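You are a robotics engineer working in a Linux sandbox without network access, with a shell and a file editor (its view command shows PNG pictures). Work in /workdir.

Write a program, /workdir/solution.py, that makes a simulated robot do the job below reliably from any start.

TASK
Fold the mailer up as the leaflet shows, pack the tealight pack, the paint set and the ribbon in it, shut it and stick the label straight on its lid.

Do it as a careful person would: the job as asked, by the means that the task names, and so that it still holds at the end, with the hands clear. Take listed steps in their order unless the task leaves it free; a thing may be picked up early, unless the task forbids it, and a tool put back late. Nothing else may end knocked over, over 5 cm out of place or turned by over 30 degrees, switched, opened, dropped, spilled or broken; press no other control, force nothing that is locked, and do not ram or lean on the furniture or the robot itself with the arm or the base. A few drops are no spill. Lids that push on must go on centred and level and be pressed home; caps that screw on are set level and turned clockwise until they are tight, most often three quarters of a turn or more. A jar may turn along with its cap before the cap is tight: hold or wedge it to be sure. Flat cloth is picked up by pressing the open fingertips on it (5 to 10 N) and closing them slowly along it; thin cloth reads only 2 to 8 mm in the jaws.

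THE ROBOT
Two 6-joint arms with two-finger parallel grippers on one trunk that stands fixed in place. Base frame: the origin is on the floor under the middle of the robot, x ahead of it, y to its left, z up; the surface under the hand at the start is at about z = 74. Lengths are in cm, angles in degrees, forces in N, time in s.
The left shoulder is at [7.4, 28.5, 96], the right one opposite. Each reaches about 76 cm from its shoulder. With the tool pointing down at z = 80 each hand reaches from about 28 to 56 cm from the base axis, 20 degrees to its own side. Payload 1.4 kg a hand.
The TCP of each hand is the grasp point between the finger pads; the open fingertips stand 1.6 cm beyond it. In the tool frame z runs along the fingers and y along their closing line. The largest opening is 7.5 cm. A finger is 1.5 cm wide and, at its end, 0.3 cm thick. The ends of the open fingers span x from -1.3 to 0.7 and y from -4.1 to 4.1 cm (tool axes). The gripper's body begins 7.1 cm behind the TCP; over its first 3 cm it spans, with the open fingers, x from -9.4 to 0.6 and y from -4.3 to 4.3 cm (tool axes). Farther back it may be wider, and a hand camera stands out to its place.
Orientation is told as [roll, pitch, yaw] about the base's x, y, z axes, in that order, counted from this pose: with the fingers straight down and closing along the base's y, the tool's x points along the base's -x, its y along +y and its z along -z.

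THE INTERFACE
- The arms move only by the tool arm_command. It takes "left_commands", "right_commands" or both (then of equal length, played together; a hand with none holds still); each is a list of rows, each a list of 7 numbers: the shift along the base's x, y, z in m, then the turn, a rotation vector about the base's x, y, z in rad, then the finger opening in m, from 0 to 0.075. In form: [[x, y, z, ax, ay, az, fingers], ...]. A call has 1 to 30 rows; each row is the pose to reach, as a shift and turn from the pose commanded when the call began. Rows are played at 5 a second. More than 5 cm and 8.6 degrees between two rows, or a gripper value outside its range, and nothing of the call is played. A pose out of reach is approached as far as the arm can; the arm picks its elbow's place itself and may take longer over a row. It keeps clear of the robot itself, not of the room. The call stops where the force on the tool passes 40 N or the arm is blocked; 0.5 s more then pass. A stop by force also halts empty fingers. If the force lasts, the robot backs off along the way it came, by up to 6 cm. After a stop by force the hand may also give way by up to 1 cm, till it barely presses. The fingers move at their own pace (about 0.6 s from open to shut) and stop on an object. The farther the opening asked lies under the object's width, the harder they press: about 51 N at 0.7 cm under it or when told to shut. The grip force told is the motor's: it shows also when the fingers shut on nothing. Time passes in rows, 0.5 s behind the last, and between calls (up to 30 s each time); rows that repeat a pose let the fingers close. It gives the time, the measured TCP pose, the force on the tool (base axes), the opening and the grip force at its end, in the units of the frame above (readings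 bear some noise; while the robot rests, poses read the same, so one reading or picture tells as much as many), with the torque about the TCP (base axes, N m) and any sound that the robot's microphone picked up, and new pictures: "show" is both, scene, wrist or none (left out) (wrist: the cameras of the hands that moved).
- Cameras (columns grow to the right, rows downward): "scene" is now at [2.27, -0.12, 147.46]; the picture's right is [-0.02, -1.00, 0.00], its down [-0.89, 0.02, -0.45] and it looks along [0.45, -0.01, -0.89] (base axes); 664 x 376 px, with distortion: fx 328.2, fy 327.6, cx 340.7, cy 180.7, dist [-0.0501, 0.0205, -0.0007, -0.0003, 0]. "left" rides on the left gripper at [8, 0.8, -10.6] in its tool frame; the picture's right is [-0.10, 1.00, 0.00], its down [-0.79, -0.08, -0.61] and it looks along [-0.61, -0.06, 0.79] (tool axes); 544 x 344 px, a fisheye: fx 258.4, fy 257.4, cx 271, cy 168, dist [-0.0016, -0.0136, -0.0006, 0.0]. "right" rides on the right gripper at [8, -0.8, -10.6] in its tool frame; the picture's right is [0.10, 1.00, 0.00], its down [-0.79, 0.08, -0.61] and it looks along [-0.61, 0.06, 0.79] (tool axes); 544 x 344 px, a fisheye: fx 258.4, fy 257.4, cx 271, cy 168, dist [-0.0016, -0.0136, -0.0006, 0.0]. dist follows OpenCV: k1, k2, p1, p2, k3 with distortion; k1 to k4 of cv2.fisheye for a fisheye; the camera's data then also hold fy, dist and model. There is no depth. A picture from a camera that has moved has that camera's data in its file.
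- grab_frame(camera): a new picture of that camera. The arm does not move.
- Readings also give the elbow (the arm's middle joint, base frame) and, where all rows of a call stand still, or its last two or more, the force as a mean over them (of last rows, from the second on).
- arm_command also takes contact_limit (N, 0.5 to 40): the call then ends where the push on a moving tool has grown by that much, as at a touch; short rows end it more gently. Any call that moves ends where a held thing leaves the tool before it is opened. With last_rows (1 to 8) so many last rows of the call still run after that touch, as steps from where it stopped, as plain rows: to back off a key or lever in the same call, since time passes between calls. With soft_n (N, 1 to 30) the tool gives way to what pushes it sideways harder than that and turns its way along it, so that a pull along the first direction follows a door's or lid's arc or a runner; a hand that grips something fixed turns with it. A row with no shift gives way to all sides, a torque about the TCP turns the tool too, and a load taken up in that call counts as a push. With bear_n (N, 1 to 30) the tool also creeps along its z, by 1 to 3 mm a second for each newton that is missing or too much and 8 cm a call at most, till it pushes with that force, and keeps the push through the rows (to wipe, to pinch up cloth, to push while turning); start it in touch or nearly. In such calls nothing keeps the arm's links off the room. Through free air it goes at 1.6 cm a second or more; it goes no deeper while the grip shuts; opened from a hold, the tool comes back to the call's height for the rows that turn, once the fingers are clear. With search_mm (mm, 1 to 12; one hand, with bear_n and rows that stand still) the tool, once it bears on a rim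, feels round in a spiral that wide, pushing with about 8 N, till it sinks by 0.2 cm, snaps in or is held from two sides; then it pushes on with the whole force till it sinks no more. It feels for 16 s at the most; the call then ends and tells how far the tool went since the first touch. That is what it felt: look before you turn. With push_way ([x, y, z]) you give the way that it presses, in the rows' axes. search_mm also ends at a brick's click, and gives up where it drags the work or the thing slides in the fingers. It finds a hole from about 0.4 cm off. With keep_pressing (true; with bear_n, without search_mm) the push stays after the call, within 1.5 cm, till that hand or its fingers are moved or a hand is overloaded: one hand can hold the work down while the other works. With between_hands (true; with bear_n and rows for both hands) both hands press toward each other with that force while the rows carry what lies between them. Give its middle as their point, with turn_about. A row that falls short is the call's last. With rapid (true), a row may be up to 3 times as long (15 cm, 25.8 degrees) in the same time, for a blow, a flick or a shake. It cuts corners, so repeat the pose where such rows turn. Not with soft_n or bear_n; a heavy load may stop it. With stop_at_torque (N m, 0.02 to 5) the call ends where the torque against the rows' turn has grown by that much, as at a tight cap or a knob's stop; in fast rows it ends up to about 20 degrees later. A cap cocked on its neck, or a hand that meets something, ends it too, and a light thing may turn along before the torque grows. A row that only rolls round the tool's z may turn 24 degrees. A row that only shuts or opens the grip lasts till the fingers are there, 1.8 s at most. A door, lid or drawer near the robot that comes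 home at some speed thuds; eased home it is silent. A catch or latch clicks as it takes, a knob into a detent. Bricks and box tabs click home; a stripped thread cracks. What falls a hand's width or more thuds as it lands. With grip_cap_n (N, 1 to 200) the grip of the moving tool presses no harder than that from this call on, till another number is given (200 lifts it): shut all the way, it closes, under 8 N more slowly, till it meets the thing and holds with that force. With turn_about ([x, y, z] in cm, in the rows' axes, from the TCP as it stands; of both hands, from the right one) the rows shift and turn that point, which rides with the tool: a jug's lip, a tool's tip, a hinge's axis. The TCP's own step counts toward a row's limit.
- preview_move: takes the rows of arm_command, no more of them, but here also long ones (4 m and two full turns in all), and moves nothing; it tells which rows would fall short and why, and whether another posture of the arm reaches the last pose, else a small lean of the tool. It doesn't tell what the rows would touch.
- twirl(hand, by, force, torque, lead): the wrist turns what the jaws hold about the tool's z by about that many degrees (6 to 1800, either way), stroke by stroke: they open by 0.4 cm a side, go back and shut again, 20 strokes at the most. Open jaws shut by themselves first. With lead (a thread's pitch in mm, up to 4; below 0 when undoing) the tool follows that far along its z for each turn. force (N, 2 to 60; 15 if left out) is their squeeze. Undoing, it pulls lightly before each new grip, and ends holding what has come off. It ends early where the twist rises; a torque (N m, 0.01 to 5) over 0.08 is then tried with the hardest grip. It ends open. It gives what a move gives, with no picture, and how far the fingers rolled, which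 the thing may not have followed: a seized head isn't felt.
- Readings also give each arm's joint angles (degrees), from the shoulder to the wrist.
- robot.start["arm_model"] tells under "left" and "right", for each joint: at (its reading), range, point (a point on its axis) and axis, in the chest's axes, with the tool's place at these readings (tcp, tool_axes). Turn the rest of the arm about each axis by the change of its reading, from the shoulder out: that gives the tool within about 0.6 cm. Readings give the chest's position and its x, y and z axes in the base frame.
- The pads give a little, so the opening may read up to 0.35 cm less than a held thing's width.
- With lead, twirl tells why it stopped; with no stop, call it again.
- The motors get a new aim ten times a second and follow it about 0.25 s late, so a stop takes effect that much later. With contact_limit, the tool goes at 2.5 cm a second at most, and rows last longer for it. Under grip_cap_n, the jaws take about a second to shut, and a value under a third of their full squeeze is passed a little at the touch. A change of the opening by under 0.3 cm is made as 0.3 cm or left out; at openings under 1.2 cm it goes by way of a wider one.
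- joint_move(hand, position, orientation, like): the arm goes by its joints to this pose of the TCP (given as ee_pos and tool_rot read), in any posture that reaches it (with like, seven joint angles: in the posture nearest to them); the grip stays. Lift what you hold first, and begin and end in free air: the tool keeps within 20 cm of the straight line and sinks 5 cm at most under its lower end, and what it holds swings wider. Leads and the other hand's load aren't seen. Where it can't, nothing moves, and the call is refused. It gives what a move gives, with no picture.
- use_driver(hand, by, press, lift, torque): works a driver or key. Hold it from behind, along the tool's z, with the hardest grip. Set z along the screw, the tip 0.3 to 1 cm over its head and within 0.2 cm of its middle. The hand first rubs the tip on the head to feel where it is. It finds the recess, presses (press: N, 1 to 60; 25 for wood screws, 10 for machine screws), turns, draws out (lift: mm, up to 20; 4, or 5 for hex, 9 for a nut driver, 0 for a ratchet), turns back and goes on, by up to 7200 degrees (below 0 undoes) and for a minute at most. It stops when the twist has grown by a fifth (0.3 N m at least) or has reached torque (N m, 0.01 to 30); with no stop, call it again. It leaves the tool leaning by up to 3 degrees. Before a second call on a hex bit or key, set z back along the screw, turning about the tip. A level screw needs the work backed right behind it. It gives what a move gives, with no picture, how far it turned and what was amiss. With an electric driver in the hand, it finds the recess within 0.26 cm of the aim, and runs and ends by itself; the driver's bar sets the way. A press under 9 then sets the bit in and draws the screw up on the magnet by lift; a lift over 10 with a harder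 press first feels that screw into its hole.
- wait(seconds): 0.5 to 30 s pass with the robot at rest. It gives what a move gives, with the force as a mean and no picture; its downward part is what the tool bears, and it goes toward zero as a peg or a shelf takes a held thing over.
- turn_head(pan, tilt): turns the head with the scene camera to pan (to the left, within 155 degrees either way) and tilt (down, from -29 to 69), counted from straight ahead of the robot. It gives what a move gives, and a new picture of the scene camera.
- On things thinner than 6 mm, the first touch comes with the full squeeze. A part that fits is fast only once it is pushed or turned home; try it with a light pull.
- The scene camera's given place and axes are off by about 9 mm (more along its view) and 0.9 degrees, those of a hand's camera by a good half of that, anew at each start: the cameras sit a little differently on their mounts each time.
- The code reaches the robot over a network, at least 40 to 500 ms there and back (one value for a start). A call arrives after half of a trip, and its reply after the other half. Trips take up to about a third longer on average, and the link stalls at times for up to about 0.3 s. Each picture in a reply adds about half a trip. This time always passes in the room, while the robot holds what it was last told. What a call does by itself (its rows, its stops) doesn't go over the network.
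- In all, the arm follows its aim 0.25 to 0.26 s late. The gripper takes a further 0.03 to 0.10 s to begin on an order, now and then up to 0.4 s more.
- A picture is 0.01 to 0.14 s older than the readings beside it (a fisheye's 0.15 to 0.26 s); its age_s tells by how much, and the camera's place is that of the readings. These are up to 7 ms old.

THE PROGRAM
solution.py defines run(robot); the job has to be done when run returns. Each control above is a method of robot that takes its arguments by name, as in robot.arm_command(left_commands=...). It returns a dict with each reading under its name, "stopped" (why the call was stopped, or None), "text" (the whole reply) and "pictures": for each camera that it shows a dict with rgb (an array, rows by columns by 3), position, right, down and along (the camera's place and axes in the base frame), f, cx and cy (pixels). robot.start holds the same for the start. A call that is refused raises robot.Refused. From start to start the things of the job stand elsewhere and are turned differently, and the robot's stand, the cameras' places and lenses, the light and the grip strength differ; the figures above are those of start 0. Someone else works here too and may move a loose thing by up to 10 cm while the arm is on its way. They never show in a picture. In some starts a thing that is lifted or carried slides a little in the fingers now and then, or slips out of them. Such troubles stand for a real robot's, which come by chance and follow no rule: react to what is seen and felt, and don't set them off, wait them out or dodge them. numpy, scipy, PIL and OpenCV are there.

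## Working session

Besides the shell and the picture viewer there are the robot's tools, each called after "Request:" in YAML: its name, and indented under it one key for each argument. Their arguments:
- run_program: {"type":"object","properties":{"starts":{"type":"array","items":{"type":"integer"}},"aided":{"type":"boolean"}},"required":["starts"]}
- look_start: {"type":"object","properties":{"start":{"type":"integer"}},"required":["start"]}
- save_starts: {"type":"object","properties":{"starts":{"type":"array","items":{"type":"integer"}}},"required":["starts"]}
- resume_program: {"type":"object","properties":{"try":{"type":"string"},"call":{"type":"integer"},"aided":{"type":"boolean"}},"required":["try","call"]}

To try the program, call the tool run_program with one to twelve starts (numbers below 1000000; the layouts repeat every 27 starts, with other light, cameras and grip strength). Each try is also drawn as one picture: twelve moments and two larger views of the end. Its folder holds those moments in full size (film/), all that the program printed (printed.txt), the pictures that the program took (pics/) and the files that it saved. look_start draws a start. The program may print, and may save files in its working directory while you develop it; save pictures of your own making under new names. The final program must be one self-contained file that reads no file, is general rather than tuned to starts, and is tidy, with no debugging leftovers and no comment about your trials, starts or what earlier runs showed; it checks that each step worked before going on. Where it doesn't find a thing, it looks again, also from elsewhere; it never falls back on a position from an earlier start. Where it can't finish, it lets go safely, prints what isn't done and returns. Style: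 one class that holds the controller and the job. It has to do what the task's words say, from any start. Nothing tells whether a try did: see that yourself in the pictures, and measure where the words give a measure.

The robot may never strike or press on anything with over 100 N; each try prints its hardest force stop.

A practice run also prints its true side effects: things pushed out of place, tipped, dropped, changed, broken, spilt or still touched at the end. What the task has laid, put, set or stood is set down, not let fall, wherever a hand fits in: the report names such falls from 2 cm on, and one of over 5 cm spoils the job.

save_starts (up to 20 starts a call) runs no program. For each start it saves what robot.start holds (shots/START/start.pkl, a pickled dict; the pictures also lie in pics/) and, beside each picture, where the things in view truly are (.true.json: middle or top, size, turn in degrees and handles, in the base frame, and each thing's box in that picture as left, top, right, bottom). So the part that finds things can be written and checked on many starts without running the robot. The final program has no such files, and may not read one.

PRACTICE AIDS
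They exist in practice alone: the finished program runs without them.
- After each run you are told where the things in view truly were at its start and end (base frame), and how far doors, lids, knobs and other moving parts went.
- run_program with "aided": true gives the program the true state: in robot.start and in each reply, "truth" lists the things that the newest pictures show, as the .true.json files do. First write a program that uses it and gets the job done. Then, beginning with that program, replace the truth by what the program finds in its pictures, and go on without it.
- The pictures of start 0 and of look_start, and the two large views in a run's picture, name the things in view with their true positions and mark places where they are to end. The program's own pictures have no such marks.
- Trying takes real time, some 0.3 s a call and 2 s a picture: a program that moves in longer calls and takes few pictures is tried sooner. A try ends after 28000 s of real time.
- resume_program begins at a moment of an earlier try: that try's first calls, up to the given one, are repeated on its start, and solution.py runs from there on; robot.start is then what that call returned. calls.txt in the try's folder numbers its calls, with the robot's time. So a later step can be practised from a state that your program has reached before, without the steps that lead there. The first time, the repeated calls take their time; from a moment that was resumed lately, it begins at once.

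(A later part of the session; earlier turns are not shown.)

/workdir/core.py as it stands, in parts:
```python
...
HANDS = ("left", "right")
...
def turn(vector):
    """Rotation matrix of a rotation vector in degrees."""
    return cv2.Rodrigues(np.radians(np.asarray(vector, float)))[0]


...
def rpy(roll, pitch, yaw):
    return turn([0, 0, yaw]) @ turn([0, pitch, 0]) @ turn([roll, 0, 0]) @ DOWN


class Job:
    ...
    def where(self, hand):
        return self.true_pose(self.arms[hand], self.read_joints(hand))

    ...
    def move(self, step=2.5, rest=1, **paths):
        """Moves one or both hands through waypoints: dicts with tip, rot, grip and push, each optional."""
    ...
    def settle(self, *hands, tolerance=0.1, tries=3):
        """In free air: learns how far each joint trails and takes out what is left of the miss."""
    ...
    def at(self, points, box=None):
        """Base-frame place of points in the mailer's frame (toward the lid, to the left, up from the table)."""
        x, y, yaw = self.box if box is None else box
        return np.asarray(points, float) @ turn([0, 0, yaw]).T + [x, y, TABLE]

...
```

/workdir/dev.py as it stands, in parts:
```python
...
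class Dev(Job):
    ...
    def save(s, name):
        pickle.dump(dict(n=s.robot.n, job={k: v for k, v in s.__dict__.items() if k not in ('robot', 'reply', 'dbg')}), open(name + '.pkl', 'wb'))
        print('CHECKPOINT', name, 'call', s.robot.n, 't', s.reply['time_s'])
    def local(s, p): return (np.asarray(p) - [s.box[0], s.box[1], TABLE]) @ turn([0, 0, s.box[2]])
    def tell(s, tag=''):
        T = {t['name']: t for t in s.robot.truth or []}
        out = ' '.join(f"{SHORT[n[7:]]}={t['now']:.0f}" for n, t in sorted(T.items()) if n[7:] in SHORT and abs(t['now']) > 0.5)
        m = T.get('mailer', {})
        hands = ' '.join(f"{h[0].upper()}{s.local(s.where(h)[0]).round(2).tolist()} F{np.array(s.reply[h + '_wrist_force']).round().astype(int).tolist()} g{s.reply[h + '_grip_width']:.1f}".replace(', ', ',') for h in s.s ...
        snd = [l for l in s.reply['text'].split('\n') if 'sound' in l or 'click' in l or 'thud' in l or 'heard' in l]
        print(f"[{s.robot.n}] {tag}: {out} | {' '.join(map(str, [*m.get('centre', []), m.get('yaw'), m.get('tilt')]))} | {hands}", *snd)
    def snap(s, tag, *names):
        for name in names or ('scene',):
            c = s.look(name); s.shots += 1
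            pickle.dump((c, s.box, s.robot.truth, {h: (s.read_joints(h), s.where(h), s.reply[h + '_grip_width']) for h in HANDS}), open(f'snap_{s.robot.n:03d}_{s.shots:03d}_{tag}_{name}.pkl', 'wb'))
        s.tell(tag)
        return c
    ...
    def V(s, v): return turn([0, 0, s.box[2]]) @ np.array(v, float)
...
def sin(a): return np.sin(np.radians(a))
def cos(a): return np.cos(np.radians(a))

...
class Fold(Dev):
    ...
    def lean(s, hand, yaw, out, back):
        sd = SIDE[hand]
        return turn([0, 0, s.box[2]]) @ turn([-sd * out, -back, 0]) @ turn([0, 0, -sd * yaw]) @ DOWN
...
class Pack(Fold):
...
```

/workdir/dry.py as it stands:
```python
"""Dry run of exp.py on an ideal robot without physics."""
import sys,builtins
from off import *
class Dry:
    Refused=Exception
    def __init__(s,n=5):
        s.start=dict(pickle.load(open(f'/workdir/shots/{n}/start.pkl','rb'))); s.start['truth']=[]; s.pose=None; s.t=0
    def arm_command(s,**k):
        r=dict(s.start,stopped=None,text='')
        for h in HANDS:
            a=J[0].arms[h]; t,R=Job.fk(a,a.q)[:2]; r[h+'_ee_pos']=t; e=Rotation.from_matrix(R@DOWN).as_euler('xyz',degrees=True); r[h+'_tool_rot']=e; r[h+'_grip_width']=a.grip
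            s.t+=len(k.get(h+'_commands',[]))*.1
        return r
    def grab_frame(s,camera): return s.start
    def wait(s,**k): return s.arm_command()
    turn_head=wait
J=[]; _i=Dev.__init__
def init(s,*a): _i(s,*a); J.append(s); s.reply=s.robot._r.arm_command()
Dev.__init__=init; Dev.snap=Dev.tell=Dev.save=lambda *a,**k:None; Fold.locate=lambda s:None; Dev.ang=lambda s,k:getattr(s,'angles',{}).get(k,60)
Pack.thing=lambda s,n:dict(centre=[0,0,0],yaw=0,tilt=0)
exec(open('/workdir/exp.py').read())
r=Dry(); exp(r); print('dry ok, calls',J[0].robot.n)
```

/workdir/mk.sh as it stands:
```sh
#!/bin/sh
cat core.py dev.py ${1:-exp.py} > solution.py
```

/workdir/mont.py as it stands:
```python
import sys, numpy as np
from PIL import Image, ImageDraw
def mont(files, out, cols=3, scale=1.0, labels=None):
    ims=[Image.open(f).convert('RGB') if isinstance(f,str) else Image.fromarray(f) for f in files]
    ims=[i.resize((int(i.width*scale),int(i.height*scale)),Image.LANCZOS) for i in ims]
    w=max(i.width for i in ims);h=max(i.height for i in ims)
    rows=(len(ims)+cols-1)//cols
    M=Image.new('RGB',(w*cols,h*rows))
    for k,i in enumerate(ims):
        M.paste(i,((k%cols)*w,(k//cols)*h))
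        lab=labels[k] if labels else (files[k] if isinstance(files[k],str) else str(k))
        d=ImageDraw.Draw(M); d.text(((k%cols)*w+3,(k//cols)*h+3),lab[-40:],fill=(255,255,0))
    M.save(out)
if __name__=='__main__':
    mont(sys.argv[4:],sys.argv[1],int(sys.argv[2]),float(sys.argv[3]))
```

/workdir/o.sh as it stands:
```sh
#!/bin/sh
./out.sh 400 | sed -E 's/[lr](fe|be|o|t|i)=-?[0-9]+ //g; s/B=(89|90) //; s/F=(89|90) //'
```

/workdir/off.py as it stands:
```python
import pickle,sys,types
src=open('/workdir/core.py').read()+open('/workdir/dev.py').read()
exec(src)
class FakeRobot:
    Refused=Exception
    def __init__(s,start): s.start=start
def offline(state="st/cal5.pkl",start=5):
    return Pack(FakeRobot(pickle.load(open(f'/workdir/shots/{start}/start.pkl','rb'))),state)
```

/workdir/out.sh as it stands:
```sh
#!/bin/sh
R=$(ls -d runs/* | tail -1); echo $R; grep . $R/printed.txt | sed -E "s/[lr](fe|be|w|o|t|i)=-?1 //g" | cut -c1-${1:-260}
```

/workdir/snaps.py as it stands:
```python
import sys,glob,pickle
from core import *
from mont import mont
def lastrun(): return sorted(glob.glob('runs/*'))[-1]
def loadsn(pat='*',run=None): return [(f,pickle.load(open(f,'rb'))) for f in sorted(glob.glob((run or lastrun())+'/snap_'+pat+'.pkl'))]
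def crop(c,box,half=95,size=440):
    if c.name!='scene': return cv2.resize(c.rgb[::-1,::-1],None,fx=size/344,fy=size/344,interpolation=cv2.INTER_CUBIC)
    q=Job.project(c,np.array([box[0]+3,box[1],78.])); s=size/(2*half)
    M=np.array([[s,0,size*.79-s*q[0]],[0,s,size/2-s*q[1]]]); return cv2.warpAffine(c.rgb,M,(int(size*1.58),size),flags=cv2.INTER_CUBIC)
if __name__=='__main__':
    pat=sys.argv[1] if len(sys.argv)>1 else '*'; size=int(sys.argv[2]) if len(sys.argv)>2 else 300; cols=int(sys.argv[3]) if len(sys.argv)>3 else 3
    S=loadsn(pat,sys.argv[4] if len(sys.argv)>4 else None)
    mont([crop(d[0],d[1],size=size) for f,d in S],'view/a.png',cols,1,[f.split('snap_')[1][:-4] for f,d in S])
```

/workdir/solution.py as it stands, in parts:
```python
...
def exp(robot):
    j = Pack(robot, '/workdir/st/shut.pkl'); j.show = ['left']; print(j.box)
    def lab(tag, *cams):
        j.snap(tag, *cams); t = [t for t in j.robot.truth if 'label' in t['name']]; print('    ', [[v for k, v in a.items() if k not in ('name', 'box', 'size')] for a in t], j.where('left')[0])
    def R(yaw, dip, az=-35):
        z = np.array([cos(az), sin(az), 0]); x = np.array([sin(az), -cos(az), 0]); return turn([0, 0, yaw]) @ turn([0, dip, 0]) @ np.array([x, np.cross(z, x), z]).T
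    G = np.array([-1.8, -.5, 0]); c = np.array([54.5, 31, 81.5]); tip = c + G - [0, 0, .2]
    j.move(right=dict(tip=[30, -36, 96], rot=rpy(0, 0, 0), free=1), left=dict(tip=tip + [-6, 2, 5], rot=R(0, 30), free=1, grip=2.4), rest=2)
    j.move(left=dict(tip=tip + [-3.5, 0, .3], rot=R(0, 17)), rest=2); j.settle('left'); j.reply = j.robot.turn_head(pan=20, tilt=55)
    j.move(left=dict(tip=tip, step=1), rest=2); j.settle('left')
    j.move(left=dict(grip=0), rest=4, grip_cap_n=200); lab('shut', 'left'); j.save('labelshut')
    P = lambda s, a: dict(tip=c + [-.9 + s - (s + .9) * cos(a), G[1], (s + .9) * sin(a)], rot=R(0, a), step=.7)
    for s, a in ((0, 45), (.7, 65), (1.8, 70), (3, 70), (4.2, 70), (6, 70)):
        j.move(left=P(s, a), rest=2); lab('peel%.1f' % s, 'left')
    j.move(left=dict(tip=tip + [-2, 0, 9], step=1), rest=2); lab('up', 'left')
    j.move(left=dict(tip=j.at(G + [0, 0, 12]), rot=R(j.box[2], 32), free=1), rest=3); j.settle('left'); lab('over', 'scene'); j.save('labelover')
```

```bash
cd /workdir && ./o.sh | cut -c1-200
```

```text
runs/067_start5
[40.96 -5.56 -1.72]
[349] shut: B=91 L=90 T=90 | 41.0 -5.6 74.1 -92.0 0 | L[10.69,36.46,7.44] F[-3,1,1] g0.3
     [[[54.5, 31.0, 81.7], -90.0, 0, [81.5, 82.0]], [[59.5, 31.0, 77.7], -90.0, 0, [74.0, 81.5]]] [52.74 30.57 81.44]
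CHECKPOINT labelshut call 349 t 715.4
[351] peel0.0: B=91 L=90 T=90 | 41.0 -5.6 74.1 -92.0 0 | L[10.68,36.37,7.83] F[-1,0,-2] g0.1
     [[[54.5, 31.0, 82.4], -90.0, 0, [81.5, 83.3]], [[59.5, 31.0, 77.7], -90.0, 0, [74.0, 81.5]]] [52.72 30.47 81.83]
[353] peel0.7: B=91 L=90 T=90 | 41.0 -5.6 74.1 -92.0 0 | L[10.66,36.34,7.96] F[-2,1,-2] g0.0
     [[[54.5, 31.0, 82.6], -90.0, 0, [81.5, 83.6]], [[59.5, 31.0, 77.7], -90.0, 0, [74.0, 81.5]]] [52.71 30.45 81.96]
[355] peel1.8: B=91 lw=92 L=90 T=90 | 41.0 -5.6 74.1 -92.0 0 | L[10.71,36.33,8.09] F[-3,0,-3] g0.0
     [[[54.5, 31.0, 82.6], -90.0, 0, [81.5, 83.7]], [[59.5, 31.0, 77.7], -90.0, 0, [74.0, 81.5]]] [52.76 30.44 82.09]
[357] peel3.0: B=91 lw=92 L=90 T=90 | 41.0 -5.6 74.1 -92.0 0 | L[10.75,36.31,8.15] F[-4,0,-5] g0.0
     [[[54.5, 31.0, 82.6], -90.0, 0, [81.5, 83.7]], [[59.5, 31.0, 77.7], -90.0, 0, [74.0, 81.5]]] [52.8  30.41 82.15]
[359] peel4.2: B=91 lw=92 L=90 T=90 | 41.0 -5.6 74.1 -92.0 0 | L[11.08,36.33,8.61] F[-6,-2,-8] g0.0
     [[[54.8, 31.0, 83.0], -90.0, 2, [81.8, 84.2]], [[59.6, 31.0, 78.0], -90.0, 2, [74.0, 81.9]]] [53.12 30.42 82.61]
[361] peel6.0: B=91 lw=92 L=90 T=90 | 41.0 -5.6 74.1 -92.0 0 | L[12.57,36.43,10.44] F[-6,-1,-7] g0.0
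     [[[56.2, 31.0, 84.5], -90.0, 12, [82.9, 86.0]], [[60.4, 31.0, 78.9], -90.0, 12, [74.0, 83.7]]] [54.62 30.48 84.44]
[363] up: B=91 L=90 T=90 | 41.0 -5.6 74.1 -92.0 0 | L[8.64,37.84,10.49] F[7,0,-13] g0.0
     [[[52.7, 32.1, 83.7], -95.0, 7, [82.3, 85.0]], [[57.3, 31.8, 78.4], -95.0, 7, [74.0, 82.8]]] [50.73 32.   84.49]
[368] over: L=86 T=93 | 39.1 -6.2 74.1 -83.0 0 | L[1.29,4.42,9.41] F[6,4,-9] g0.0
     [[[45.1, 1.0, 83.0], -73.0, 9, [81.6, 84.4]], [[49.5, 3.1, 78.7], -73.0, 9, [74.0, 83.3]]] [42.38 -1.19 83.41]
CHECKPOINT labelover call 368 t 743.1
```

```bash
cd /workdir && python3 - <<'EOF'
from snaps import *
S=loadsn()
ims=[cv2.resize(np.rot90(d[0].rgb[::-1,::-1][130:344,170:370]).copy(),(428,400),interpolation=cv2.INTER_CUBIC) for f,d in S if d[0].name!='scene']
mont([ims[i] for i in (0,1,3,5,6,7)],'view/a.png',3,1)
EOF
cat runs/066_start5/calls.txt | tail -22 | cut -c1-220; ls runs/066_start5/film
```

```text
351 717.5 s arm_command
352 718.8 s arm_command
353 720.0 s arm_command
354 720.3 s grab_frame
355 722.6 s arm_command
356 722.9 s grab_frame
357 724.9 s arm_command
358 725.3 s grab_frame
359 727.9 s arm_command
360 728.2 s grab_frame
361 732.8 s arm_command
362 734.0 s arm_command
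363 735.3 s arm_command
364 736.5 s arm_command
365 736.8 s grab_frame
366 737.3 s grab_frame
367 739.4 s arm_command
368 739.7 s grab_frame
369 741.5 s arm_command
370 741.8 s grab_frame
371 743.4 s arm_command
372 743.8 s grab_frame
00_699s.png
01_699s.png
02_699s.png
03_699s.png
04_699s.png
05_714s.png
06_714s.png
07_737s.png
08_737s.png
09_737s.png
10_744s.png
11_744s.png
```

View /workdir/view/a.png

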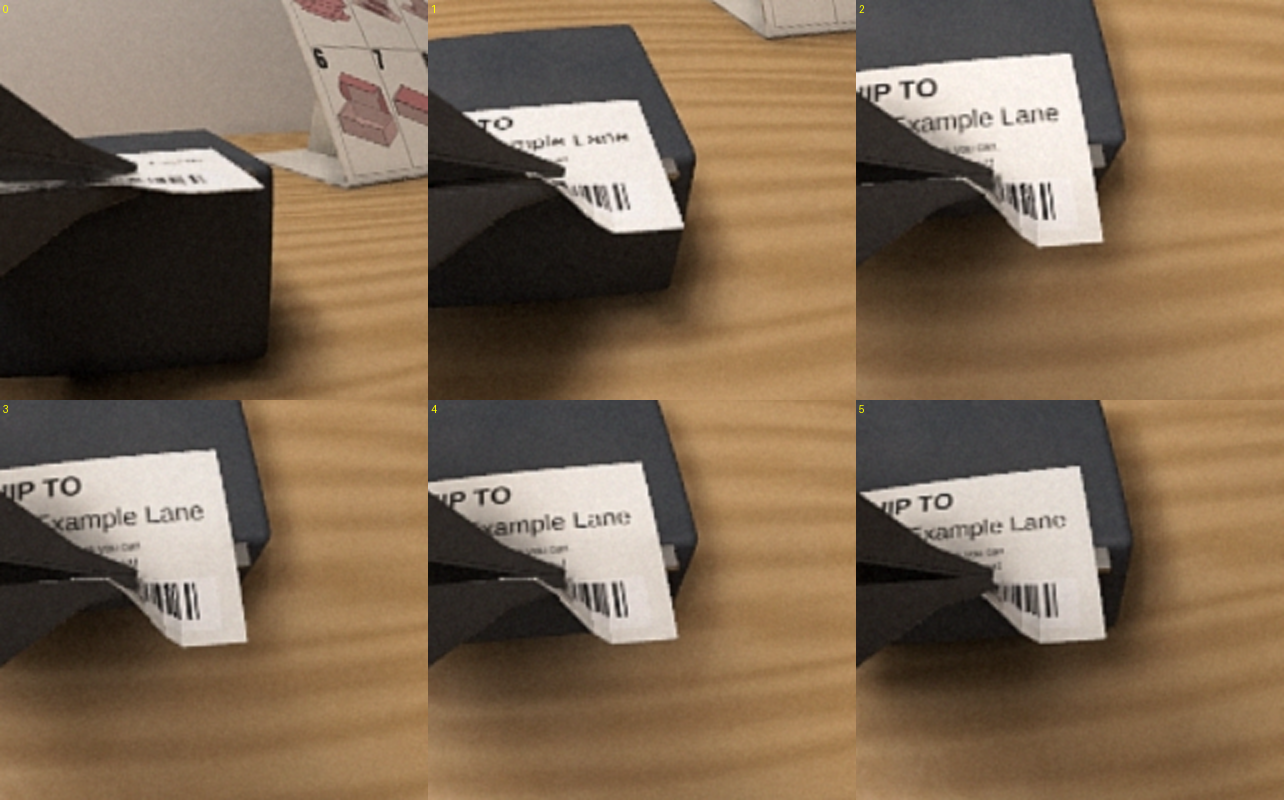

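```bash
cd /workdir && cat > exp.py <<'EOF'
def exp(robot):
    j = Pack(robot, '/workdir/st/shut.pkl'); j.show = ['left']
    def lab(tag, *cams):
        j.snap(tag, *cams); t = [t for t in j.robot.truth if 'label' in t['name']]; print('    ', [[v for k, v in a.items() if k not in ('name', 'box', 'size')] for a in t], j.where('left')[0])
        return len(t) < 2 or abs(np.linalg.norm(np.subtract(t[0]['centre'], t[1]['centre'])[:2]) - 5) > 1.5
    def R(yaw, dip, az=-35):
        z = np.array([cos(az), sin(az), 0]); x = np.array([sin(az), -cos(az), 0]); return turn([0, 0, yaw]) @ turn([0, dip, 0]) @ np.array([x, np.cross(z, x), z]).T
    G = np.array([-2.4, -.5, 0]); c = np.array([54.5, 31, 81.5]); tip = c + G - [0, 0, .1]
    j.move(right=dict(tip=[30, -36, 96], rot=rpy(0, 0, 0), free=1), left=dict(tip=tip + [-6, 2, 5], rot=R(0, 30), free=1, grip=2.4), rest=2)
    j.move(left=dict(tip=tip + [-3.5, 0, .3], rot=R(0, 10)), rest=2); j.settle('left'); j.reply = j.robot.turn_head(pan=20, tilt=55); j.save('labelnear')
    j.move(left=dict(tip=tip, step=1), rest=2); j.settle('left')
    j.move(left=dict(grip=0), rest=4, grip_cap_n=200); lab('shut', 'left')
    for f in (2, 4, 6, 9, 12):
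        j.move(left=dict(push=[-f, 0, 0]), rest=6)
        if lab('pull%d' % f, 'left'): break
    j.move(left=dict(push=[0, 0, 0]), rest=2); lab('slack', 'left')
EOF
python3 dry.py 2>&1 | tail -1; ./mk.sh
```

```text
dry ok, calls 349
```

Request:
resume_program:
  try: "064_start5"
  call: 342
  aided: true

```text
start 5: the program ran to its end; ended at 739 s after 24 calls; force stops 0; side effects: parcel label is still touched; picture: runs/068_start5/film.png
truly, at the start (base frame, cm): mailer middle [42.6, -3.6, 74.1], turned -86.0 degrees; tealight pack middle [42.2, -40.5, 75.9], turned -73.0 degrees; mailer inside top [43.0, -3.6, 74.3], turned -86.0 degrees; paint set middle [50.9, -38.3, 75.9], turned -80.0 degrees; ribbon middle [59.6, -36.1, 75.8], turned -76.0 degrees; label middle [54.5, 31.0, 81.5], turned -90.0 degrees; mailer left front ear middle [33.0, 7.7, 74.1], turned to -0.0 degrees (shut 90.0, open 0.0); mailer front wall middle [33.8, -4.3, 74.1], turned to -0.0 degrees (shut 90.0, open 0.0); mailer left outer wall middle [41.6, 9.4, 74.1], turned to -0.0 degrees (shut 90.0, open 0.0); mailer left wall top middle [41.3, 12.8, 74.1], turned to 0.0 degrees (shut 90.0, open 0.0); mailer left inner wall middle [41.0, 16.3, 74.1], turned to 0.0 degrees (shut 90.0, open 0.0); mailer left back ear middle [50.3, 9.0, 74.1], turned to 0.0 degrees (shut 90.0, open 0.0); mailer right front ear middle [34.9, -16.2, 74.1], turned to -0.0 degrees (shut 90.0, open 0.0); mailer back wall middle [51.4, -2.9, 74.1], turned to -0.0 degrees (shut 90.0, open 0.0); mailer right outer wall middle [43.6, -16.6, 74.1], turned to -0.0 degrees (shut 90.0, open 0.0); mailer right wall top middle [43.8, -20.0, 74.1], turned to 0.0 degrees (shut 90.0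, open 0.0)
truly, at the end (base frame, cm): label middle [54.5, 31.0, 81.7], turned -90.0 degrees; label feeder middle [59.5, 31.0, 77.7], turned -90.0 degrees; mailer left wall top middle [41.2, 4.0, 80.5], turned to 87.1 degrees (shut 90.0, open 0.0); mailer left outer wall middle [41.2, 4.3, 77.3], turned to 89.6 degrees (shut 90.0, open 0.0); mailer right wall top middle [40.7, -15.1, 80.5], turned to 81.1 degrees (shut 90.0, open 0.0); mailer left inner wall middle [41.2, 3.6, 77.4], turned to 92.2 degrees (shut 90.0, open 0.0); mailer right outer wall middle [40.7, -15.4, 77.3], turned to 89.6 degrees (shut 90.0, open 0.0); project board middle [50.9, -38.3, 74.4], turned -76.0 degrees; mailer right inner wall middle [40.7, -14.7, 77.5], turned to 98.2 degrees (shut 90.0, open 0.0); mailer right lid wing middle [40.8, -14.2, 78.0], turned to 91.9 degrees (shut 90.0, open 0.0); mailer lid middle [41.0, -5.6, 80.4], turned to 90.0 degrees (shut 90.0, open 0.0); mailer tuck flap middle [35.6, -5.4, 77.4], turned to 89.6 degrees (shut 90.0, open 0.0); mailer front wall middle [35.3, -5.4, 77.3], turned to 89.3 degrees (shut 90.0, open 0.0); mailer back wall middle [46.6, -5.7, 77.3], turned to 91.0 degrees (shut 90.0, open 0.0)
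truly, parts that move: mailer left front ear turns from 90 (shut) to 0 (open) degrees: -0 at the start, -0 to -0 on the way, -0 at the end; mailer front wall turns from 90 (shut) to 0 (open) degrees: -0 at the start, -0 to 89.3 on the way, 89.3 at the end; mailer left outer wall turns from 90 (shut) to 0 (open) degrees: -0 at the start, -0 to 89.6 on the way, 89.6 at the end; mailer left wall top turns from 90 (shut) to 0 (open) degrees: 0 at the start, 0 to 87.1 on the way, 87.1 at the end; mailer left inner wall turns from 90 (shut) to 0 (open) degrees: 0 at the start, 0 to 92.2 on the way, 92.2 at the end; mailer left back ear turns from 90 (shut) to 0 (open) degrees: 0 at the start, 0 to 0 on the way, 0 at the end; mailer right front ear turns from 90 (shut) to 0 (open) degrees: -0 at the start, -0 to -0 on the way, -0 at the end; mailer back wall turns from 90 (shut) to 0 (open) degrees: -0 at the start, -0 to 91 on the way, 91 at the end
```

```bash
cd /workdir && ./o.sh | cut -c1-200
```

```text
runs/068_start5
CHECKPOINT labelnear call 348 t 714.0
[354] shut: B=91 L=90 T=90 | 41.0 -5.6 74.1 -92.0 0 | L[10.21,36.42,7.67] F[-2,0,0] g0.0
     [[[54.5, 31.0, 81.7], -90.0, 0, [81.5, 81.9]], [[59.5, 31.0, 77.7], -90.0, 0, [74.0, 81.5]]] [52.26 30.54 81.67]
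[356] pull2: B=91 L=90 T=90 | 41.0 -5.6 74.1 -92.0 0 | L[10.17,36.4,7.65] F[0,1,-1] g0.0
     [[[54.5, 31.0, 81.7], -90.0, 0, [81.5, 81.9]], [[59.5, 31.0, 77.7], -90.0, 0, [74.0, 81.5]]] [52.22 30.52 81.65]
[358] pull4: B=91 L=90 T=90 | 41.0 -5.6 74.1 -92.0 0 | L[10.13,36.46,7.63] F[3,0,0] g0.0
     [[[54.5, 31.0, 81.7], -90.0, 0, [81.5, 81.9]], [[59.5, 31.0, 77.7], -90.0, 0, [74.0, 81.5]]] [52.18 30.58 81.63]
[360] pull6: B=91 L=90 T=90 | 41.0 -5.6 74.1 -92.0 0 | L[10.1,36.41,7.58] F[4,0,0] g0.0
     [[[54.5, 31.0, 81.7], -90.0, 0, [81.5, 81.9]], [[59.5, 31.0, 77.7], -90.0, 0, [74.0, 81.5]]] [52.14 30.53 81.58]
[362] pull9: B=91 L=90 T=90 | 41.0 -5.6 74.1 -92.0 0 | L[10.03,36.4,7.53] F[7,1,0] g0.0
     [[[54.5, 31.0, 81.7], -90.0, 0, [81.5, 81.9]], [[59.5, 31.0, 77.7], -90.0, 0, [74.0, 81.5]]] [52.08 30.52 81.53]
[364] pull12: B=91 L=90 T=90 | 41.0 -5.6 74.1 -92.0 0 | L[9.98,36.36,7.48] F[10,0,0] g0.0
     [[[54.5, 31.0, 81.7], -90.0, 0, [81.5, 81.9]], [[59.5, 31.0, 77.7], -90.0, 0, [74.0, 81.5]]] [52.03 30.49 81.48]
[366] slack: B=91 L=90 T=90 | 41.0 -5.6 74.1 -92.0 0 | L[10.2,36.52,7.68] F[-1,0,0] g0.0
     [[[54.5, 31.0, 81.7], -90.0, 0, [81.5, 81.9]], [[59.5, 31.0, 77.7], -90.0, 0, [74.0, 81.5]]] [52.25 30.63 81.68]
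```

```bash
cd /workdir && cp runs/068_start5/labelnear.pkl st/ && cat > exp.py <<'EOF'
def exp(robot):
    j = Pack(robot, '/workdir/st/labelnear.pkl'); j.show = ['left']
    def lab(tag, *cams):
        j.snap(tag, *cams); t = [t for t in j.robot.truth if 'label' in t['name']]; print('    ', [[v for k, v in a.items() if k not in ('name', 'box', 'size')] for a in t], j.where('left')[0])
        return j.where('left')[0][2]
    def R(yaw, dip, az=-35):
        z = np.array([cos(az), sin(az), 0]); x = np.array([sin(az), -cos(az), 0]); return turn([0, 0, yaw]) @ turn([0, dip, 0]) @ np.array([x, np.cross(z, x), z]).T
    c = np.array([54.5, 31, 81.5])
    for v in (-.5, 3.3):
        G = np.array([-2.4, v, 0]); tip = c + G - [0, 0, .1]
        j.move(left=[dict(tip=tip - [3, 0, 0], rot=R(0, 10), grip=2.4), dict(tip=tip, step=1)], rest=2); j.settle('left')
        j.move(left=dict(grip=0), rest=4, grip_cap_n=200); lab('shut', 'left')
        P = lambda a, f: dict(tip=c + [-1.1 - 1.3 * cos(a), G[1], 1.3 * sin(a)], rot=R(0, a), step=.7, push=[-f * cos(a), 0, f * sin(a)])
        for a, f in ((25, 2), (40, 3), (55, 4), (65, 6), (65, 9)):
            j.move(left=P(a, f), rest=5); z = lab('peel%d_%d' % (a, f), 'left')
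            if z > 84: break
        if z > 84:
            j.move(left=dict(tip=tip + [1, 0, 7], push=[0, 0, 0], step=.7), rest=2); lab('up', 'left'); return
        j.move(left=[P(40, 0), dict(tip=tip, rot=R(0, 10))], rest=2); j.move(left=dict(grip=2.4), rest=3); lab('open', 'left'); j.move(left=dict(tip=tip - [3, 0, 0], step=1), rest=2); lab('back', 'left')
EOF
python3 dry.py 2>&1 | tail -1; ./mk.sh
```

```text
dry ok, calls 368
```

Request:
resume_program:
  try: "068_start5"
  call: 348
  aided: true

```text
start 5: the program ran to its end; ended at 774 s after 37 calls; force stops 0; side effects: parcel label is still touched; picture: runs/069_start5/film.png
truly, at the start (base frame, cm): mailer middle [42.6, -3.6, 74.1], turned -86.0 degrees; tealight pack middle [42.2, -40.5, 75.9], turned -73.0 degrees; mailer inside top [43.0, -3.6, 74.3], turned -86.0 degrees; paint set middle [50.9, -38.3, 75.9], turned -80.0 degrees; ribbon middle [59.6, -36.1, 75.8], turned -76.0 degrees; label middle [54.5, 31.0, 81.5], turned -90.0 degrees; mailer left front ear middle [33.0, 7.7, 74.1], turned to -0.0 degrees (shut 90.0, open 0.0); mailer front wall middle [33.8, -4.3, 74.1], turned to -0.0 degrees (shut 90.0, open 0.0); mailer left outer wall middle [41.6, 9.4, 74.1], turned to -0.0 degrees (shut 90.0, open 0.0); mailer left wall top middle [41.3, 12.8, 74.1], turned to 0.0 degrees (shut 90.0, open 0.0); mailer left inner wall middle [41.0, 16.3, 74.1], turned to 0.0 degrees (shut 90.0, open 0.0); mailer left back ear middle [50.3, 9.0, 74.1], turned to 0.0 degrees (shut 90.0, open 0.0); mailer right front ear middle [34.9, -16.2, 74.1], turned to -0.0 degrees (shut 90.0, open 0.0); mailer back wall middle [51.4, -2.9, 74.1], turned to -0.0 degrees (shut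 90.0, open 0.0); mailer right outer wall middle [43.6, -16.6, 74.1], turned to -0.0 degrees (shut 90.0, open 0.0); mailer right wall top middle [43.8, -20.0, 74.1], turned to 0.0 degrees (shut 90.0, open 0.0)
truly, at the end (base frame, cm): mailer middle [41.0, -5.6, 74.1], turned -92.0 degrees; mailer inside top [41.4, -5.6, 74.3], turned -92.0 degrees; label middle [54.1, 31.0, 86.2], turned -92.0 degrees; label feeder middle [59.4, 31.0, 77.7], turned -90.0 degrees; mailer right wall top middle [40.7, -15.1, 80.5], turned to 81.1 degrees (shut 90.0, open 0.0); project board middle [50.9, -38.3, 74.4], turned -76.0 degrees; mailer right outer wall middle [40.7, -15.4, 77.3], turned to 89.6 degrees (shut 90.0, open 0.0); mailer right inner wall middle [40.7, -14.7, 77.5], turned to 98.2 degrees (shut 90.0, open 0.0); mailer right lid wing middle [40.8, -14.2, 78.0], turned to 91.9 degrees (shut 90.0, open 0.0); mailer left wall top middle [41.2, 4.0, 80.5], turned to 87.1 degrees (shut 90.0, open 0.0); mailer left outer wall middle [41.2, 4.3, 77.3], turned to 89.6 degrees (shut 90.0, open 0.0); mailer left inner wall middle [41.2, 3.6, 77.4], turned to 92.2 degrees (shut 90.0, open 0.0); mailer left lid wing middle [41.3, 3.1, 78.0], turned to 92.2 degrees (shut 90.0, open 0.0); mailer lid middle [41.0, -5.6, 80.4], turned to 90.0 degrees (shut 90.0, open 0.0); mailer tuck flap middle [35.6, -5.4, 77.4], turned to 89.6 degrees (shut 90.0, open 0.0); mailer front wall middle [35.3, -5.4, 77.3], turned to 89.3 degrees (shut 90.0, open 0.0)
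truly, parts that move: mailer left front ear turns from 90 (shut) to 0 (open) degrees: -0 at the start, -0 to -0 on the way, -0 at the end; mailer front wall turns from 90 (shut) to 0 (open) degrees: -0 at the start, -0 to 89.3 on the way, 89.3 at the end; mailer left outer wall turns from 90 (shut) to 0 (open) degrees: -0 at the start, -0 to 89.6 on the way, 89.6 at the end; mailer left wall top turns from 90 (shut) to 0 (open) degrees: 0 at the start, 0 to 87.1 on the way, 87.1 at the end; mailer left inner wall turns from 90 (shut) to 0 (open) degrees: 0 at the start, 0 to 92.2 on the way, 92.2 at the end; mailer left back ear turns from 90 (shut) to 0 (open) degrees: 0 at the start, 0 to 0 on the way, 0 at the end; mailer right front ear turns from 90 (shut) to 0 (open) degrees: -0 at the start, -0 to -0 on the way, -0 at the end; mailer back wall turns from 90 (shut) to 0 (open) degrees: -0 at the start, -0 to 91 on the way, 91 at the end
```

```bash
cd /workdir && ./o.sh | sed -E 's/: .* \| L\[/ L[/' | cut -c1-200
```

```text
runs/069_start5
[352] shut L[10.24,36.47,7.58] F[-1,-1,2] g0.0
     [[[54.5, 31.0, 81.7], -90.0, 0, [81.5, 82.0]], [[59.5, 31.0, 77.7], -90.0, 0, [74.0, 81.5]]] [52.29 30.59 81.58]
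[354] peel25_2 L[10.3,36.46,7.82] F[3,2,-3] g0.0
     [[[54.5, 31.0, 82.0], -90.0, 0, [81.5, 82.5]], [[59.5, 31.0, 77.7], -90.0, 0, [74.0, 81.5]]] [52.34 30.57 81.82]
[356] peel40_3 L[10.39,36.45,7.98] F[4,0,-5] g0.0
     [[[54.5, 31.0, 82.3], -90.0, 0, [81.5, 83.0]], [[59.5, 31.0, 77.7], -90.0, 0, [74.0, 81.5]]] [52.44 30.56 81.98]
[358] peel55_4 L[10.42,36.47,8.01] F[4,0,-6] g0.0
     [[[54.5, 31.0, 82.5], -90.0, 0, [81.5, 83.4]], [[59.4, 31.0, 77.7], -90.0, 0, [74.0, 81.5]]] [52.47 30.58 82.01]
[360] peel65_6 L[10.4,36.33,8.37] F[1,2,-4] g0.0
     [[[54.5, 31.0, 82.5], -90.0, 0, [81.5, 83.6]], [[59.4, 31.0, 77.7], -90.0, 0, [74.0, 81.5]]] [52.45 30.44 82.37]
[362] peel65_9 L[10.28,36.09,8.73] F[0,1,-3] g0.0
     [[[54.5, 31.0, 82.6], -90.0, 0, [81.5, 83.6]], [[59.4, 31.0, 77.7], -90.0, 0, [74.0, 81.5]]] [52.32 30.21 82.73]
[365] open L[9.9,36.39,7.46] F[0,0,0] g2.4
     [[[54.4, 31.0, 80.7], -90.0, 0, [79.9, 81.6]], [[59.4, 31.0, 77.7], -90.0, 0, [74.0, 81.5]]] [51.95 30.51 81.46]
[367] back L[7.07,36.36,7.37] F[0,0,-1] g2.4
     [[[54.4, 31.0, 81.5], -90.0, 0, [81.5, 81.6]], [[59.4, 31.0, 77.7], -90.0, 0, [74.0, 81.5]]] [49.12 30.57 81.37]
[373] shut L[9.82,40.07,7.69] F[-2,-1,1] g0.0
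     [[[54.4, 31.0, 81.7], -90.0, 0, [81.5, 81.9]], [[59.4, 31.0, 77.7], -90.0, 0, [74.0, 81.5]]] [51.97 34.2  81.69]
[375] peel25_2 L[9.86,40.05,7.97] F[2,1,-2] g0.0
     [[[54.5, 31.0, 82.0], -90.0, 0, [81.5, 82.5]], [[59.4, 31.0, 77.7], -90.0, 0, [74.0, 81.5]]] [52.02 34.18 81.97]
[377] peel40_3 L[10.0,40.01,8.17] F[2,1,-2] g0.0
     [[[54.4, 31.0, 82.3], -90.0, 0, [81.5, 83.0]], [[59.4, 31.0, 77.7], -90.0, 0, [74.0, 81.5]]] [52.16 34.13 82.17]
[379] peel55_4 L[10.14,40.06,8.26] F[0,-1,-3] g0.0
     [[[54.4, 31.0, 82.5], -90.0, 0, [81.5, 83.4]], [[59.4, 31.0, 77.7], -90.0, 0, [74.0, 81.5]]] [52.29 34.18 82.26]
[381] peel65_6 L[10.27,39.43,9.98] F[0,0,0] g0.0
     [[[54.4, 30.4, 83.4], -90.0, 27, [81.5, 85.3]], [[59.4, 31.0, 77.7], -90.0, 0, [74.0, 81.5]]] [52.41 33.54 83.98]
[383] peel65_9 L[10.27,38.83,11.18] F[0,0,0] g0.0
     [[[54.0, 29.7, 84.0], -93.0, 45, [81.5, 86.5]], [[59.4, 31.0, 77.7], -90.0, 0, [74.0, 81.5]]] [52.39 32.94 85.18]
[385] up L[10.8,39.99,14.11] F[0,-2,-1] g0.0
     [[[54.1, 31.0, 86.2], -92.0, 68, [83.0, 89.3]], [[59.4, 31.0, 77.7], -90.0, 0, [74.0, 81.5]]] [52.95 34.09 88.11]
```

```bash
cd /workdir && cat > exp.py <<'EOF'
def exp(robot):
    j = Pack(robot, '/workdir/st/labelnear.pkl'); j.show = ['left']
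    def lab(tag, *cams):
        j.snap(tag, *cams); t = [t for t in j.robot.truth if t['name'] == 'label']; print('    ', [[j.local(a['centre']), a['yaw'], a['tilt'], a['foot_top_z']] for a in t])
    def R(yaw, dip, az=-35):
        z = np.array([cos(az), sin(az), 0]); x = np.array([sin(az), -cos(az), 0]); return turn([0, 0, yaw]) @ turn([0, dip, 0]) @ np.array([x, np.cross(z, x), z]).T
    c = np.array([54.5, 31, 81.5]); G = np.array([-2.3, 3.1, 0]); tip = c + G - [0, 0, .1]
    j.move(left=[dict(tip=tip - [3, 0, 0], rot=R(0, 10), grip=2.4), dict(tip=tip, step=1)], rest=2); j.settle('left')
    j.move(left=dict(grip=0), rest=4, grip_cap_n=200); lab('shut', 'left'); held = j.where('left')[0] - c; print(held)
    P = lambda a, f: dict(tip=c + [-1.1 - 1.3 * cos(a), G[1], 1.3 * sin(a)], rot=R(0, a), step=.7, push=[-f * cos(a), 0, f * sin(a)])
    j.move(left=[P(25, 1), P(45, 2), P(65, 3)], rest=2); j.tell('p')
    for f in (5, 7, 9):
        j.move(left=P(65, f), rest=3); j.tell('p%d' % f)
        if j.where('left')[0][2] > 83.6: break
    j.move(left=dict(tip=tip + [1, 0, 8], push=[0, 0, 0], step=.7), rest=2); lab('up', 'left')
    n = 3.3 - held[0]; TOP = 6.6
    Q = lambda a, dz=0, **k: dict(tip=j.at([3.3 - n * cos(a), held[1], TOP + n * sin(a) + dz]), rot=R(j.box[2], 30), **k)
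    dab = lambda u, v, dz=0, f=0, **k: dict(tip=j.at([u, v, TOP + dz]), rot=j.lean('right', 0, 22, 10), push=[0, 0, -f], grip=0, **k)
    j.move(left=Q(30, 4, free=1), right=dab(2.2, -12, 8, free=1), rest=3); j.move(left=Q(30, 1.5, step=1), rest=2); j.settle('left'); lab('over', 'scene', 'right'); j.save('labelover')
    j.move(left=[Q(a, step=.5) for a in (30, 20, 11)], rest=2); lab('laid', 'scene', 'right'); j.show = HANDS
    j.move(right=dab(2.2, -3, 1.5)); j.settle('right')
    path = []
    for u, v in ((2.2, -3.2), (2.2, -1.1), (2.2, 1.1), (2.2, 3.2), (0, -3.2), (0, -1.1), (1.2, .8)): path += [dab(u, v, .9), dab(u, v, 0, 6), dab(u, v, 0, 6), dab(u, v, .9)]
    j.move(right=path[:-1] + [dab(1.2, .8, 0, 10)], rest=2); lab('held', 'scene', 'right')
    w = Q(11); j.move(left={**w, 'tip': w['tip'] - .6 * w['rot'][:, 1] * np.sign(-w['rot'][2, 1]), 'grip': 1.6}, rest=3); lab('open', 'left')
    for d in (1.5, 3, 6): j.move(left=dict(tip=w['tip'] + j.V([-d, .4 * d, .6 + .1 * d]), step=.7), rest=2); lab('back', 'left')
    j.move(left=dict(tip=[30, 36, 96], rot=rpy(0, 0, 0), free=1), right=dab(1.2, .8, 1)); lab('free', 'scene')
    path = []
    for u in (2.2, 0, -2.2):
        for v in (-3.4, -1.1, 1.1, 3.4): path += [dab(u, v, .9), dab(u, v, 0, 6), dab(u, v, 0, 6), dab(u, v, .9)]
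    j.move(right=path + [dab(-4, -16, 12)]); lab('done', 'scene', 'right'); j.save('done')
EOF
python3 dry.py 2>&1 | tail -1; ./mk.sh
```

```text
dry ok, calls 370
```

Request:
resume_program:
  try: "068_start5"
  call: 348
  aided: true

```text
start 5: the program ran to its end; ended at 810 s after 43 calls; force stops 0; side effects: none; picture: runs/070_start5/film.png
truly, at the start (base frame, cm): mailer middle [42.6, -3.6, 74.1], turned -86.0 degrees; tealight pack middle [42.2, -40.5, 75.9], turned -73.0 degrees; mailer inside top [43.0, -3.6, 74.3], turned -86.0 degrees; paint set middle [50.9, -38.3, 75.9], turned -80.0 degrees; ribbon middle [59.6, -36.1, 75.8], turned -76.0 degrees; label middle [54.5, 31.0, 81.5], turned -90.0 degrees; mailer left front ear middle [33.0, 7.7, 74.1], turned to -0.0 degrees (shut 90.0, open 0.0); mailer front wall middle [33.8, -4.3, 74.1], turned to -0.0 degrees (shut 90.0, open 0.0); mailer left outer wall middle [41.6, 9.4, 74.1], turned to -0.0 degrees (shut 90.0, open 0.0); mailer left wall top middle [41.3, 12.8, 74.1], turned to 0.0 degrees (shut 90.0, open 0.0); mailer left inner wall middle [41.0, 16.3, 74.1], turned to 0.0 degrees (shut 90.0, open 0.0); mailer left back ear middle [50.3, 9.0, 74.1], turned to 0.0 degrees (shut 90.0, open 0.0); mailer right front ear middle [34.9, -16.2, 74.1], turned to -0.0 degrees (shut 90.0, open 0.0); mailer back wall middle [51.4, -2.9, 74.1], turned to -0.0 degrees (shut 90.0, open 0.0); mailer right outer wall middle [43.6, -16.6, 74.1], turned to -0.0 degrees (shut 90.0, open 0.0); mailer right wall top middle [43.8, -20.0, 74.1], turned to 0.0 degrees (shut 90.0, open 0.0)
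truly, at the end (base frame, cm): mailer middle [44.7, 2.6, 74.1], turned -120.0 degrees; label middle [44.8, 3.0, 80.4], turned -120.0 degrees; mailer right wall top middle [39.9, -5.7, 80.5], turned to 81.9 degrees (shut 90.0, open 0.0); mailer right outer wall middle [39.8, -5.9, 77.3], turned to 89.6 degrees (shut 90.0, open 0.0); mailer right inner wall middle [40.1, -5.3, 77.4], turned to 97.4 degrees (shut 90.0, open 0.0); mailer right lid wing middle [40.5, -4.9, 77.9], turned to 91.6 degrees (shut 90.0, open 0.0); project board middle [50.9, -38.3, 74.4], turned -76.0 degrees; mailer lid middle [44.7, 2.6, 80.2], turned to 91.3 degrees (shut 90.0, open 0.0); mailer tuck flap middle [40.0, 5.3, 77.2], turned to 88.3 degrees (shut 90.0, open 0.0); mailer front wall middle [39.7, 5.4, 77.3], turned to 89.3 degrees (shut 90.0, open 0.0); mailer left wall top middle [49.4, 10.9, 80.5], turned to 87.5 degrees (shut 90.0, open 0.0); label feeder middle [59.5, 31.0, 77.7], turned -90.0 degrees; mailer left outer wall middle [49.5, 11.2, 77.3], turned to 89.6 degrees (shut 90.0, open 0.0); mailer left inner wall middle [49.2, 10.5, 77.4], turned to 91.9 degrees (shut 90.0, open 0.0)
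truly, parts that move: mailer left front ear turns from 90 (shut) to 0 (open) degrees: -0 at the start, -0 to -0 on the way, -0 at the end; mailer front wall turns from 90 (shut) to 0 (open) degrees: -0 at the start, -0 to 89.4 on the way, 89.3 at the end; mailer left outer wall turns from 90 (shut) to 0 (open) degrees: -0 at the start, -0 to 89.6 on the way, 89.6 at the end; mailer left wall top turns from 90 (shut) to 0 (open) degrees: 0 at the start, 0 to 87.5 on the way, 87.5 at the end; mailer left inner wall turns from 90 (shut) to 0 (open) degrees: 0 at the start, 0 to 92.2 on the way, 91.9 at the end; mailer left back ear turns from 90 (shut) to 0 (open) degrees: 0 at the start, 0 to 0 on the way, 0 at the end; mailer right front ear turns from 90 (shut) to 0 (open) degrees: -0 at the start, -0 to 89.7 on the way, 89.6 at the end; mailer back wall turns from 90 (shut) to 0 (open) degrees: -0 at the start, -0 to 91.2 on the way, 91.1 at the end
```

```bash
cd /workdir && ./o.sh | sed -E 's/(B|T|lw|rw)=[0-9]+ //g' | cut -c1-200; python3 snaps.py '*' 280 3; ls runs/070*/snap* | sed 's/.*snap_//'| tr '\n' ' '
```

```text
runs/070_start5
[353] shut: L=90 | None None | L[10.15,39.99,7.68] F[-3,0,0] g0.0
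     [[array([12.44, 36.95,  7.7 ]), -90.0, 0, [81.5, 81.9]]]
[-2.2   3.11  0.18]
[354] p: L=90 | None None | L[10.49,39.48,10.12] F[-1,0,1] g0.0
[355] p5: L=90 | None None | L[10.55,39.34,10.43] F[-1,-1,1] g0.0
[357] up: L=90 | 41.0 -5.6 74.1 -92.0 0 | L[10.79,39.84,15.23] F[0,0,-1] g0.0
     [[array([11.84, 36.83, 13.7 ]), -93.0, 68, [84.6, 90.8]]]
[364] over: L=90 | 41.0 -5.6 74.1 -92.0 0 | L[-1.5,3.0,10.95] F[0,0,-2] g0.0
     [[array([-0.06,  0.16,  9.7 ]), -96.0, 37, [81.4, 86.0]]]
CHECKPOINT labelover call 364 t 742.8
[367] laid: L=90 | 41.0 -5.6 74.1 -92.0 0 | L[-2.0,3.07,7.74] F[0,1,1] g0.0
     [[array([0.03, 0.36, 7.6 ]), -92.0, 15, [80.6, 82.7]]]
[375] held: L=91 | 40.9 -5.5 74.1 -91.0 0 | L[-2.14,3.2,7.3] F[1,0,1] g0.0 R[1.17,0.31,6.56] F[-1,-1,13] g0.0
     [[array([-0.17,  0.45,  7.3 ]), -91.0, 15, [80.2, 82.3]]]
[377] open: L=91 | 40.9 -5.5 74.1 -91.0 0 | L[-1.64,3.11,8.13] F[0,0,-1] g1.6 R[1.13,0.31,6.35] F[0,1,9] g0.0
     [[array([-0.17,  0.26,  7.8 ]), -92.0, 2, [80.2, 83.4]]]
[379] back: L=91 | 40.9 -5.5 74.1 -91.0 0 | L[-3.56,3.74,8.58] F[0,0,-2] g1.6 R[1.14,0.31,6.35] F[0,-2,11] g0.0
     [[array([-0.17,  0.45,  7.1 ]), -92.0, 2, [80.2, 81.9]]]
[381] back: L=91 | 40.9 -5.5 74.1 -91.0 0 | L[-5.04,4.28,8.79] F[1,0,-2] g1.6 R[1.14,0.31,6.35] F[-1,-1,11] g0.0
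     [[array([-0.17,  0.45,  6.7 ]), -92.0, 2, [80.2, 81.1]]]
[383] back: L=91 | 40.9 -5.5 74.1 -91.0 0 | L[-7.96,5.45,9.16] F[1,0,-1] g1.6 R[1.14,0.31,6.35] F[1,-2,11] g0.0
     [[array([-0.17,  0.45,  6.7 ]), -92.0, 2, [80.2, 81.1]]]
[385] free: L=90 | 44.7 2.6 74.1 -120.0 0 | L[-12.3,41.14,22.1] F[-1,0,0] g1.6 R[1.18,0.59,7.53] F[1,0,-1] g0.0
     [[array([3.58, 8.67, 6.5 ]), -120.0, 1, [80.4, 80.6]]]
[391] done: L=91 | 44.7 2.6 74.1 -120.0 0 | L[-12.23,41.17,22.21] F[1,0,0] g1.6 R[-4.04,-16.2,18.79] F[0,0,-2] g0.0
     [[array([3.58, 8.67, 6.4 ]), -120.0, 2, [80.2, 80.6]]]
CHECKPOINT done call 391 t 809.1
353_088_shut_left.pkl 357_089_up_left.pkl 363_090_over_scene.pkl 364_091_over_right.pkl 366_092_laid_scene.pkl 367_093_laid_right.pkl 374_094_held_scene.pkl 375_095_held_right.pkl 377_096_open_left.pkl 379_097_back_left.pkl 381_098_back_left.pkl 383_099_back_left.pkl 385_100_free_scene.pkl 390_101_done_scene.pkl 391_102_done_right.pkl 
```

```bash
cd /workdir && cp exp.py exp_label.py && python3 - <<'EOF'
from snaps import *
S=loadsn()
S=[s for s in S if any(k in s[0] for k in ('090','091','094','099','101','102'))]
mont([crop(d[0],d[1],size=270) for f,d in S],'view/a.png',3,1)
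EOF
```

```text
(no output)
```

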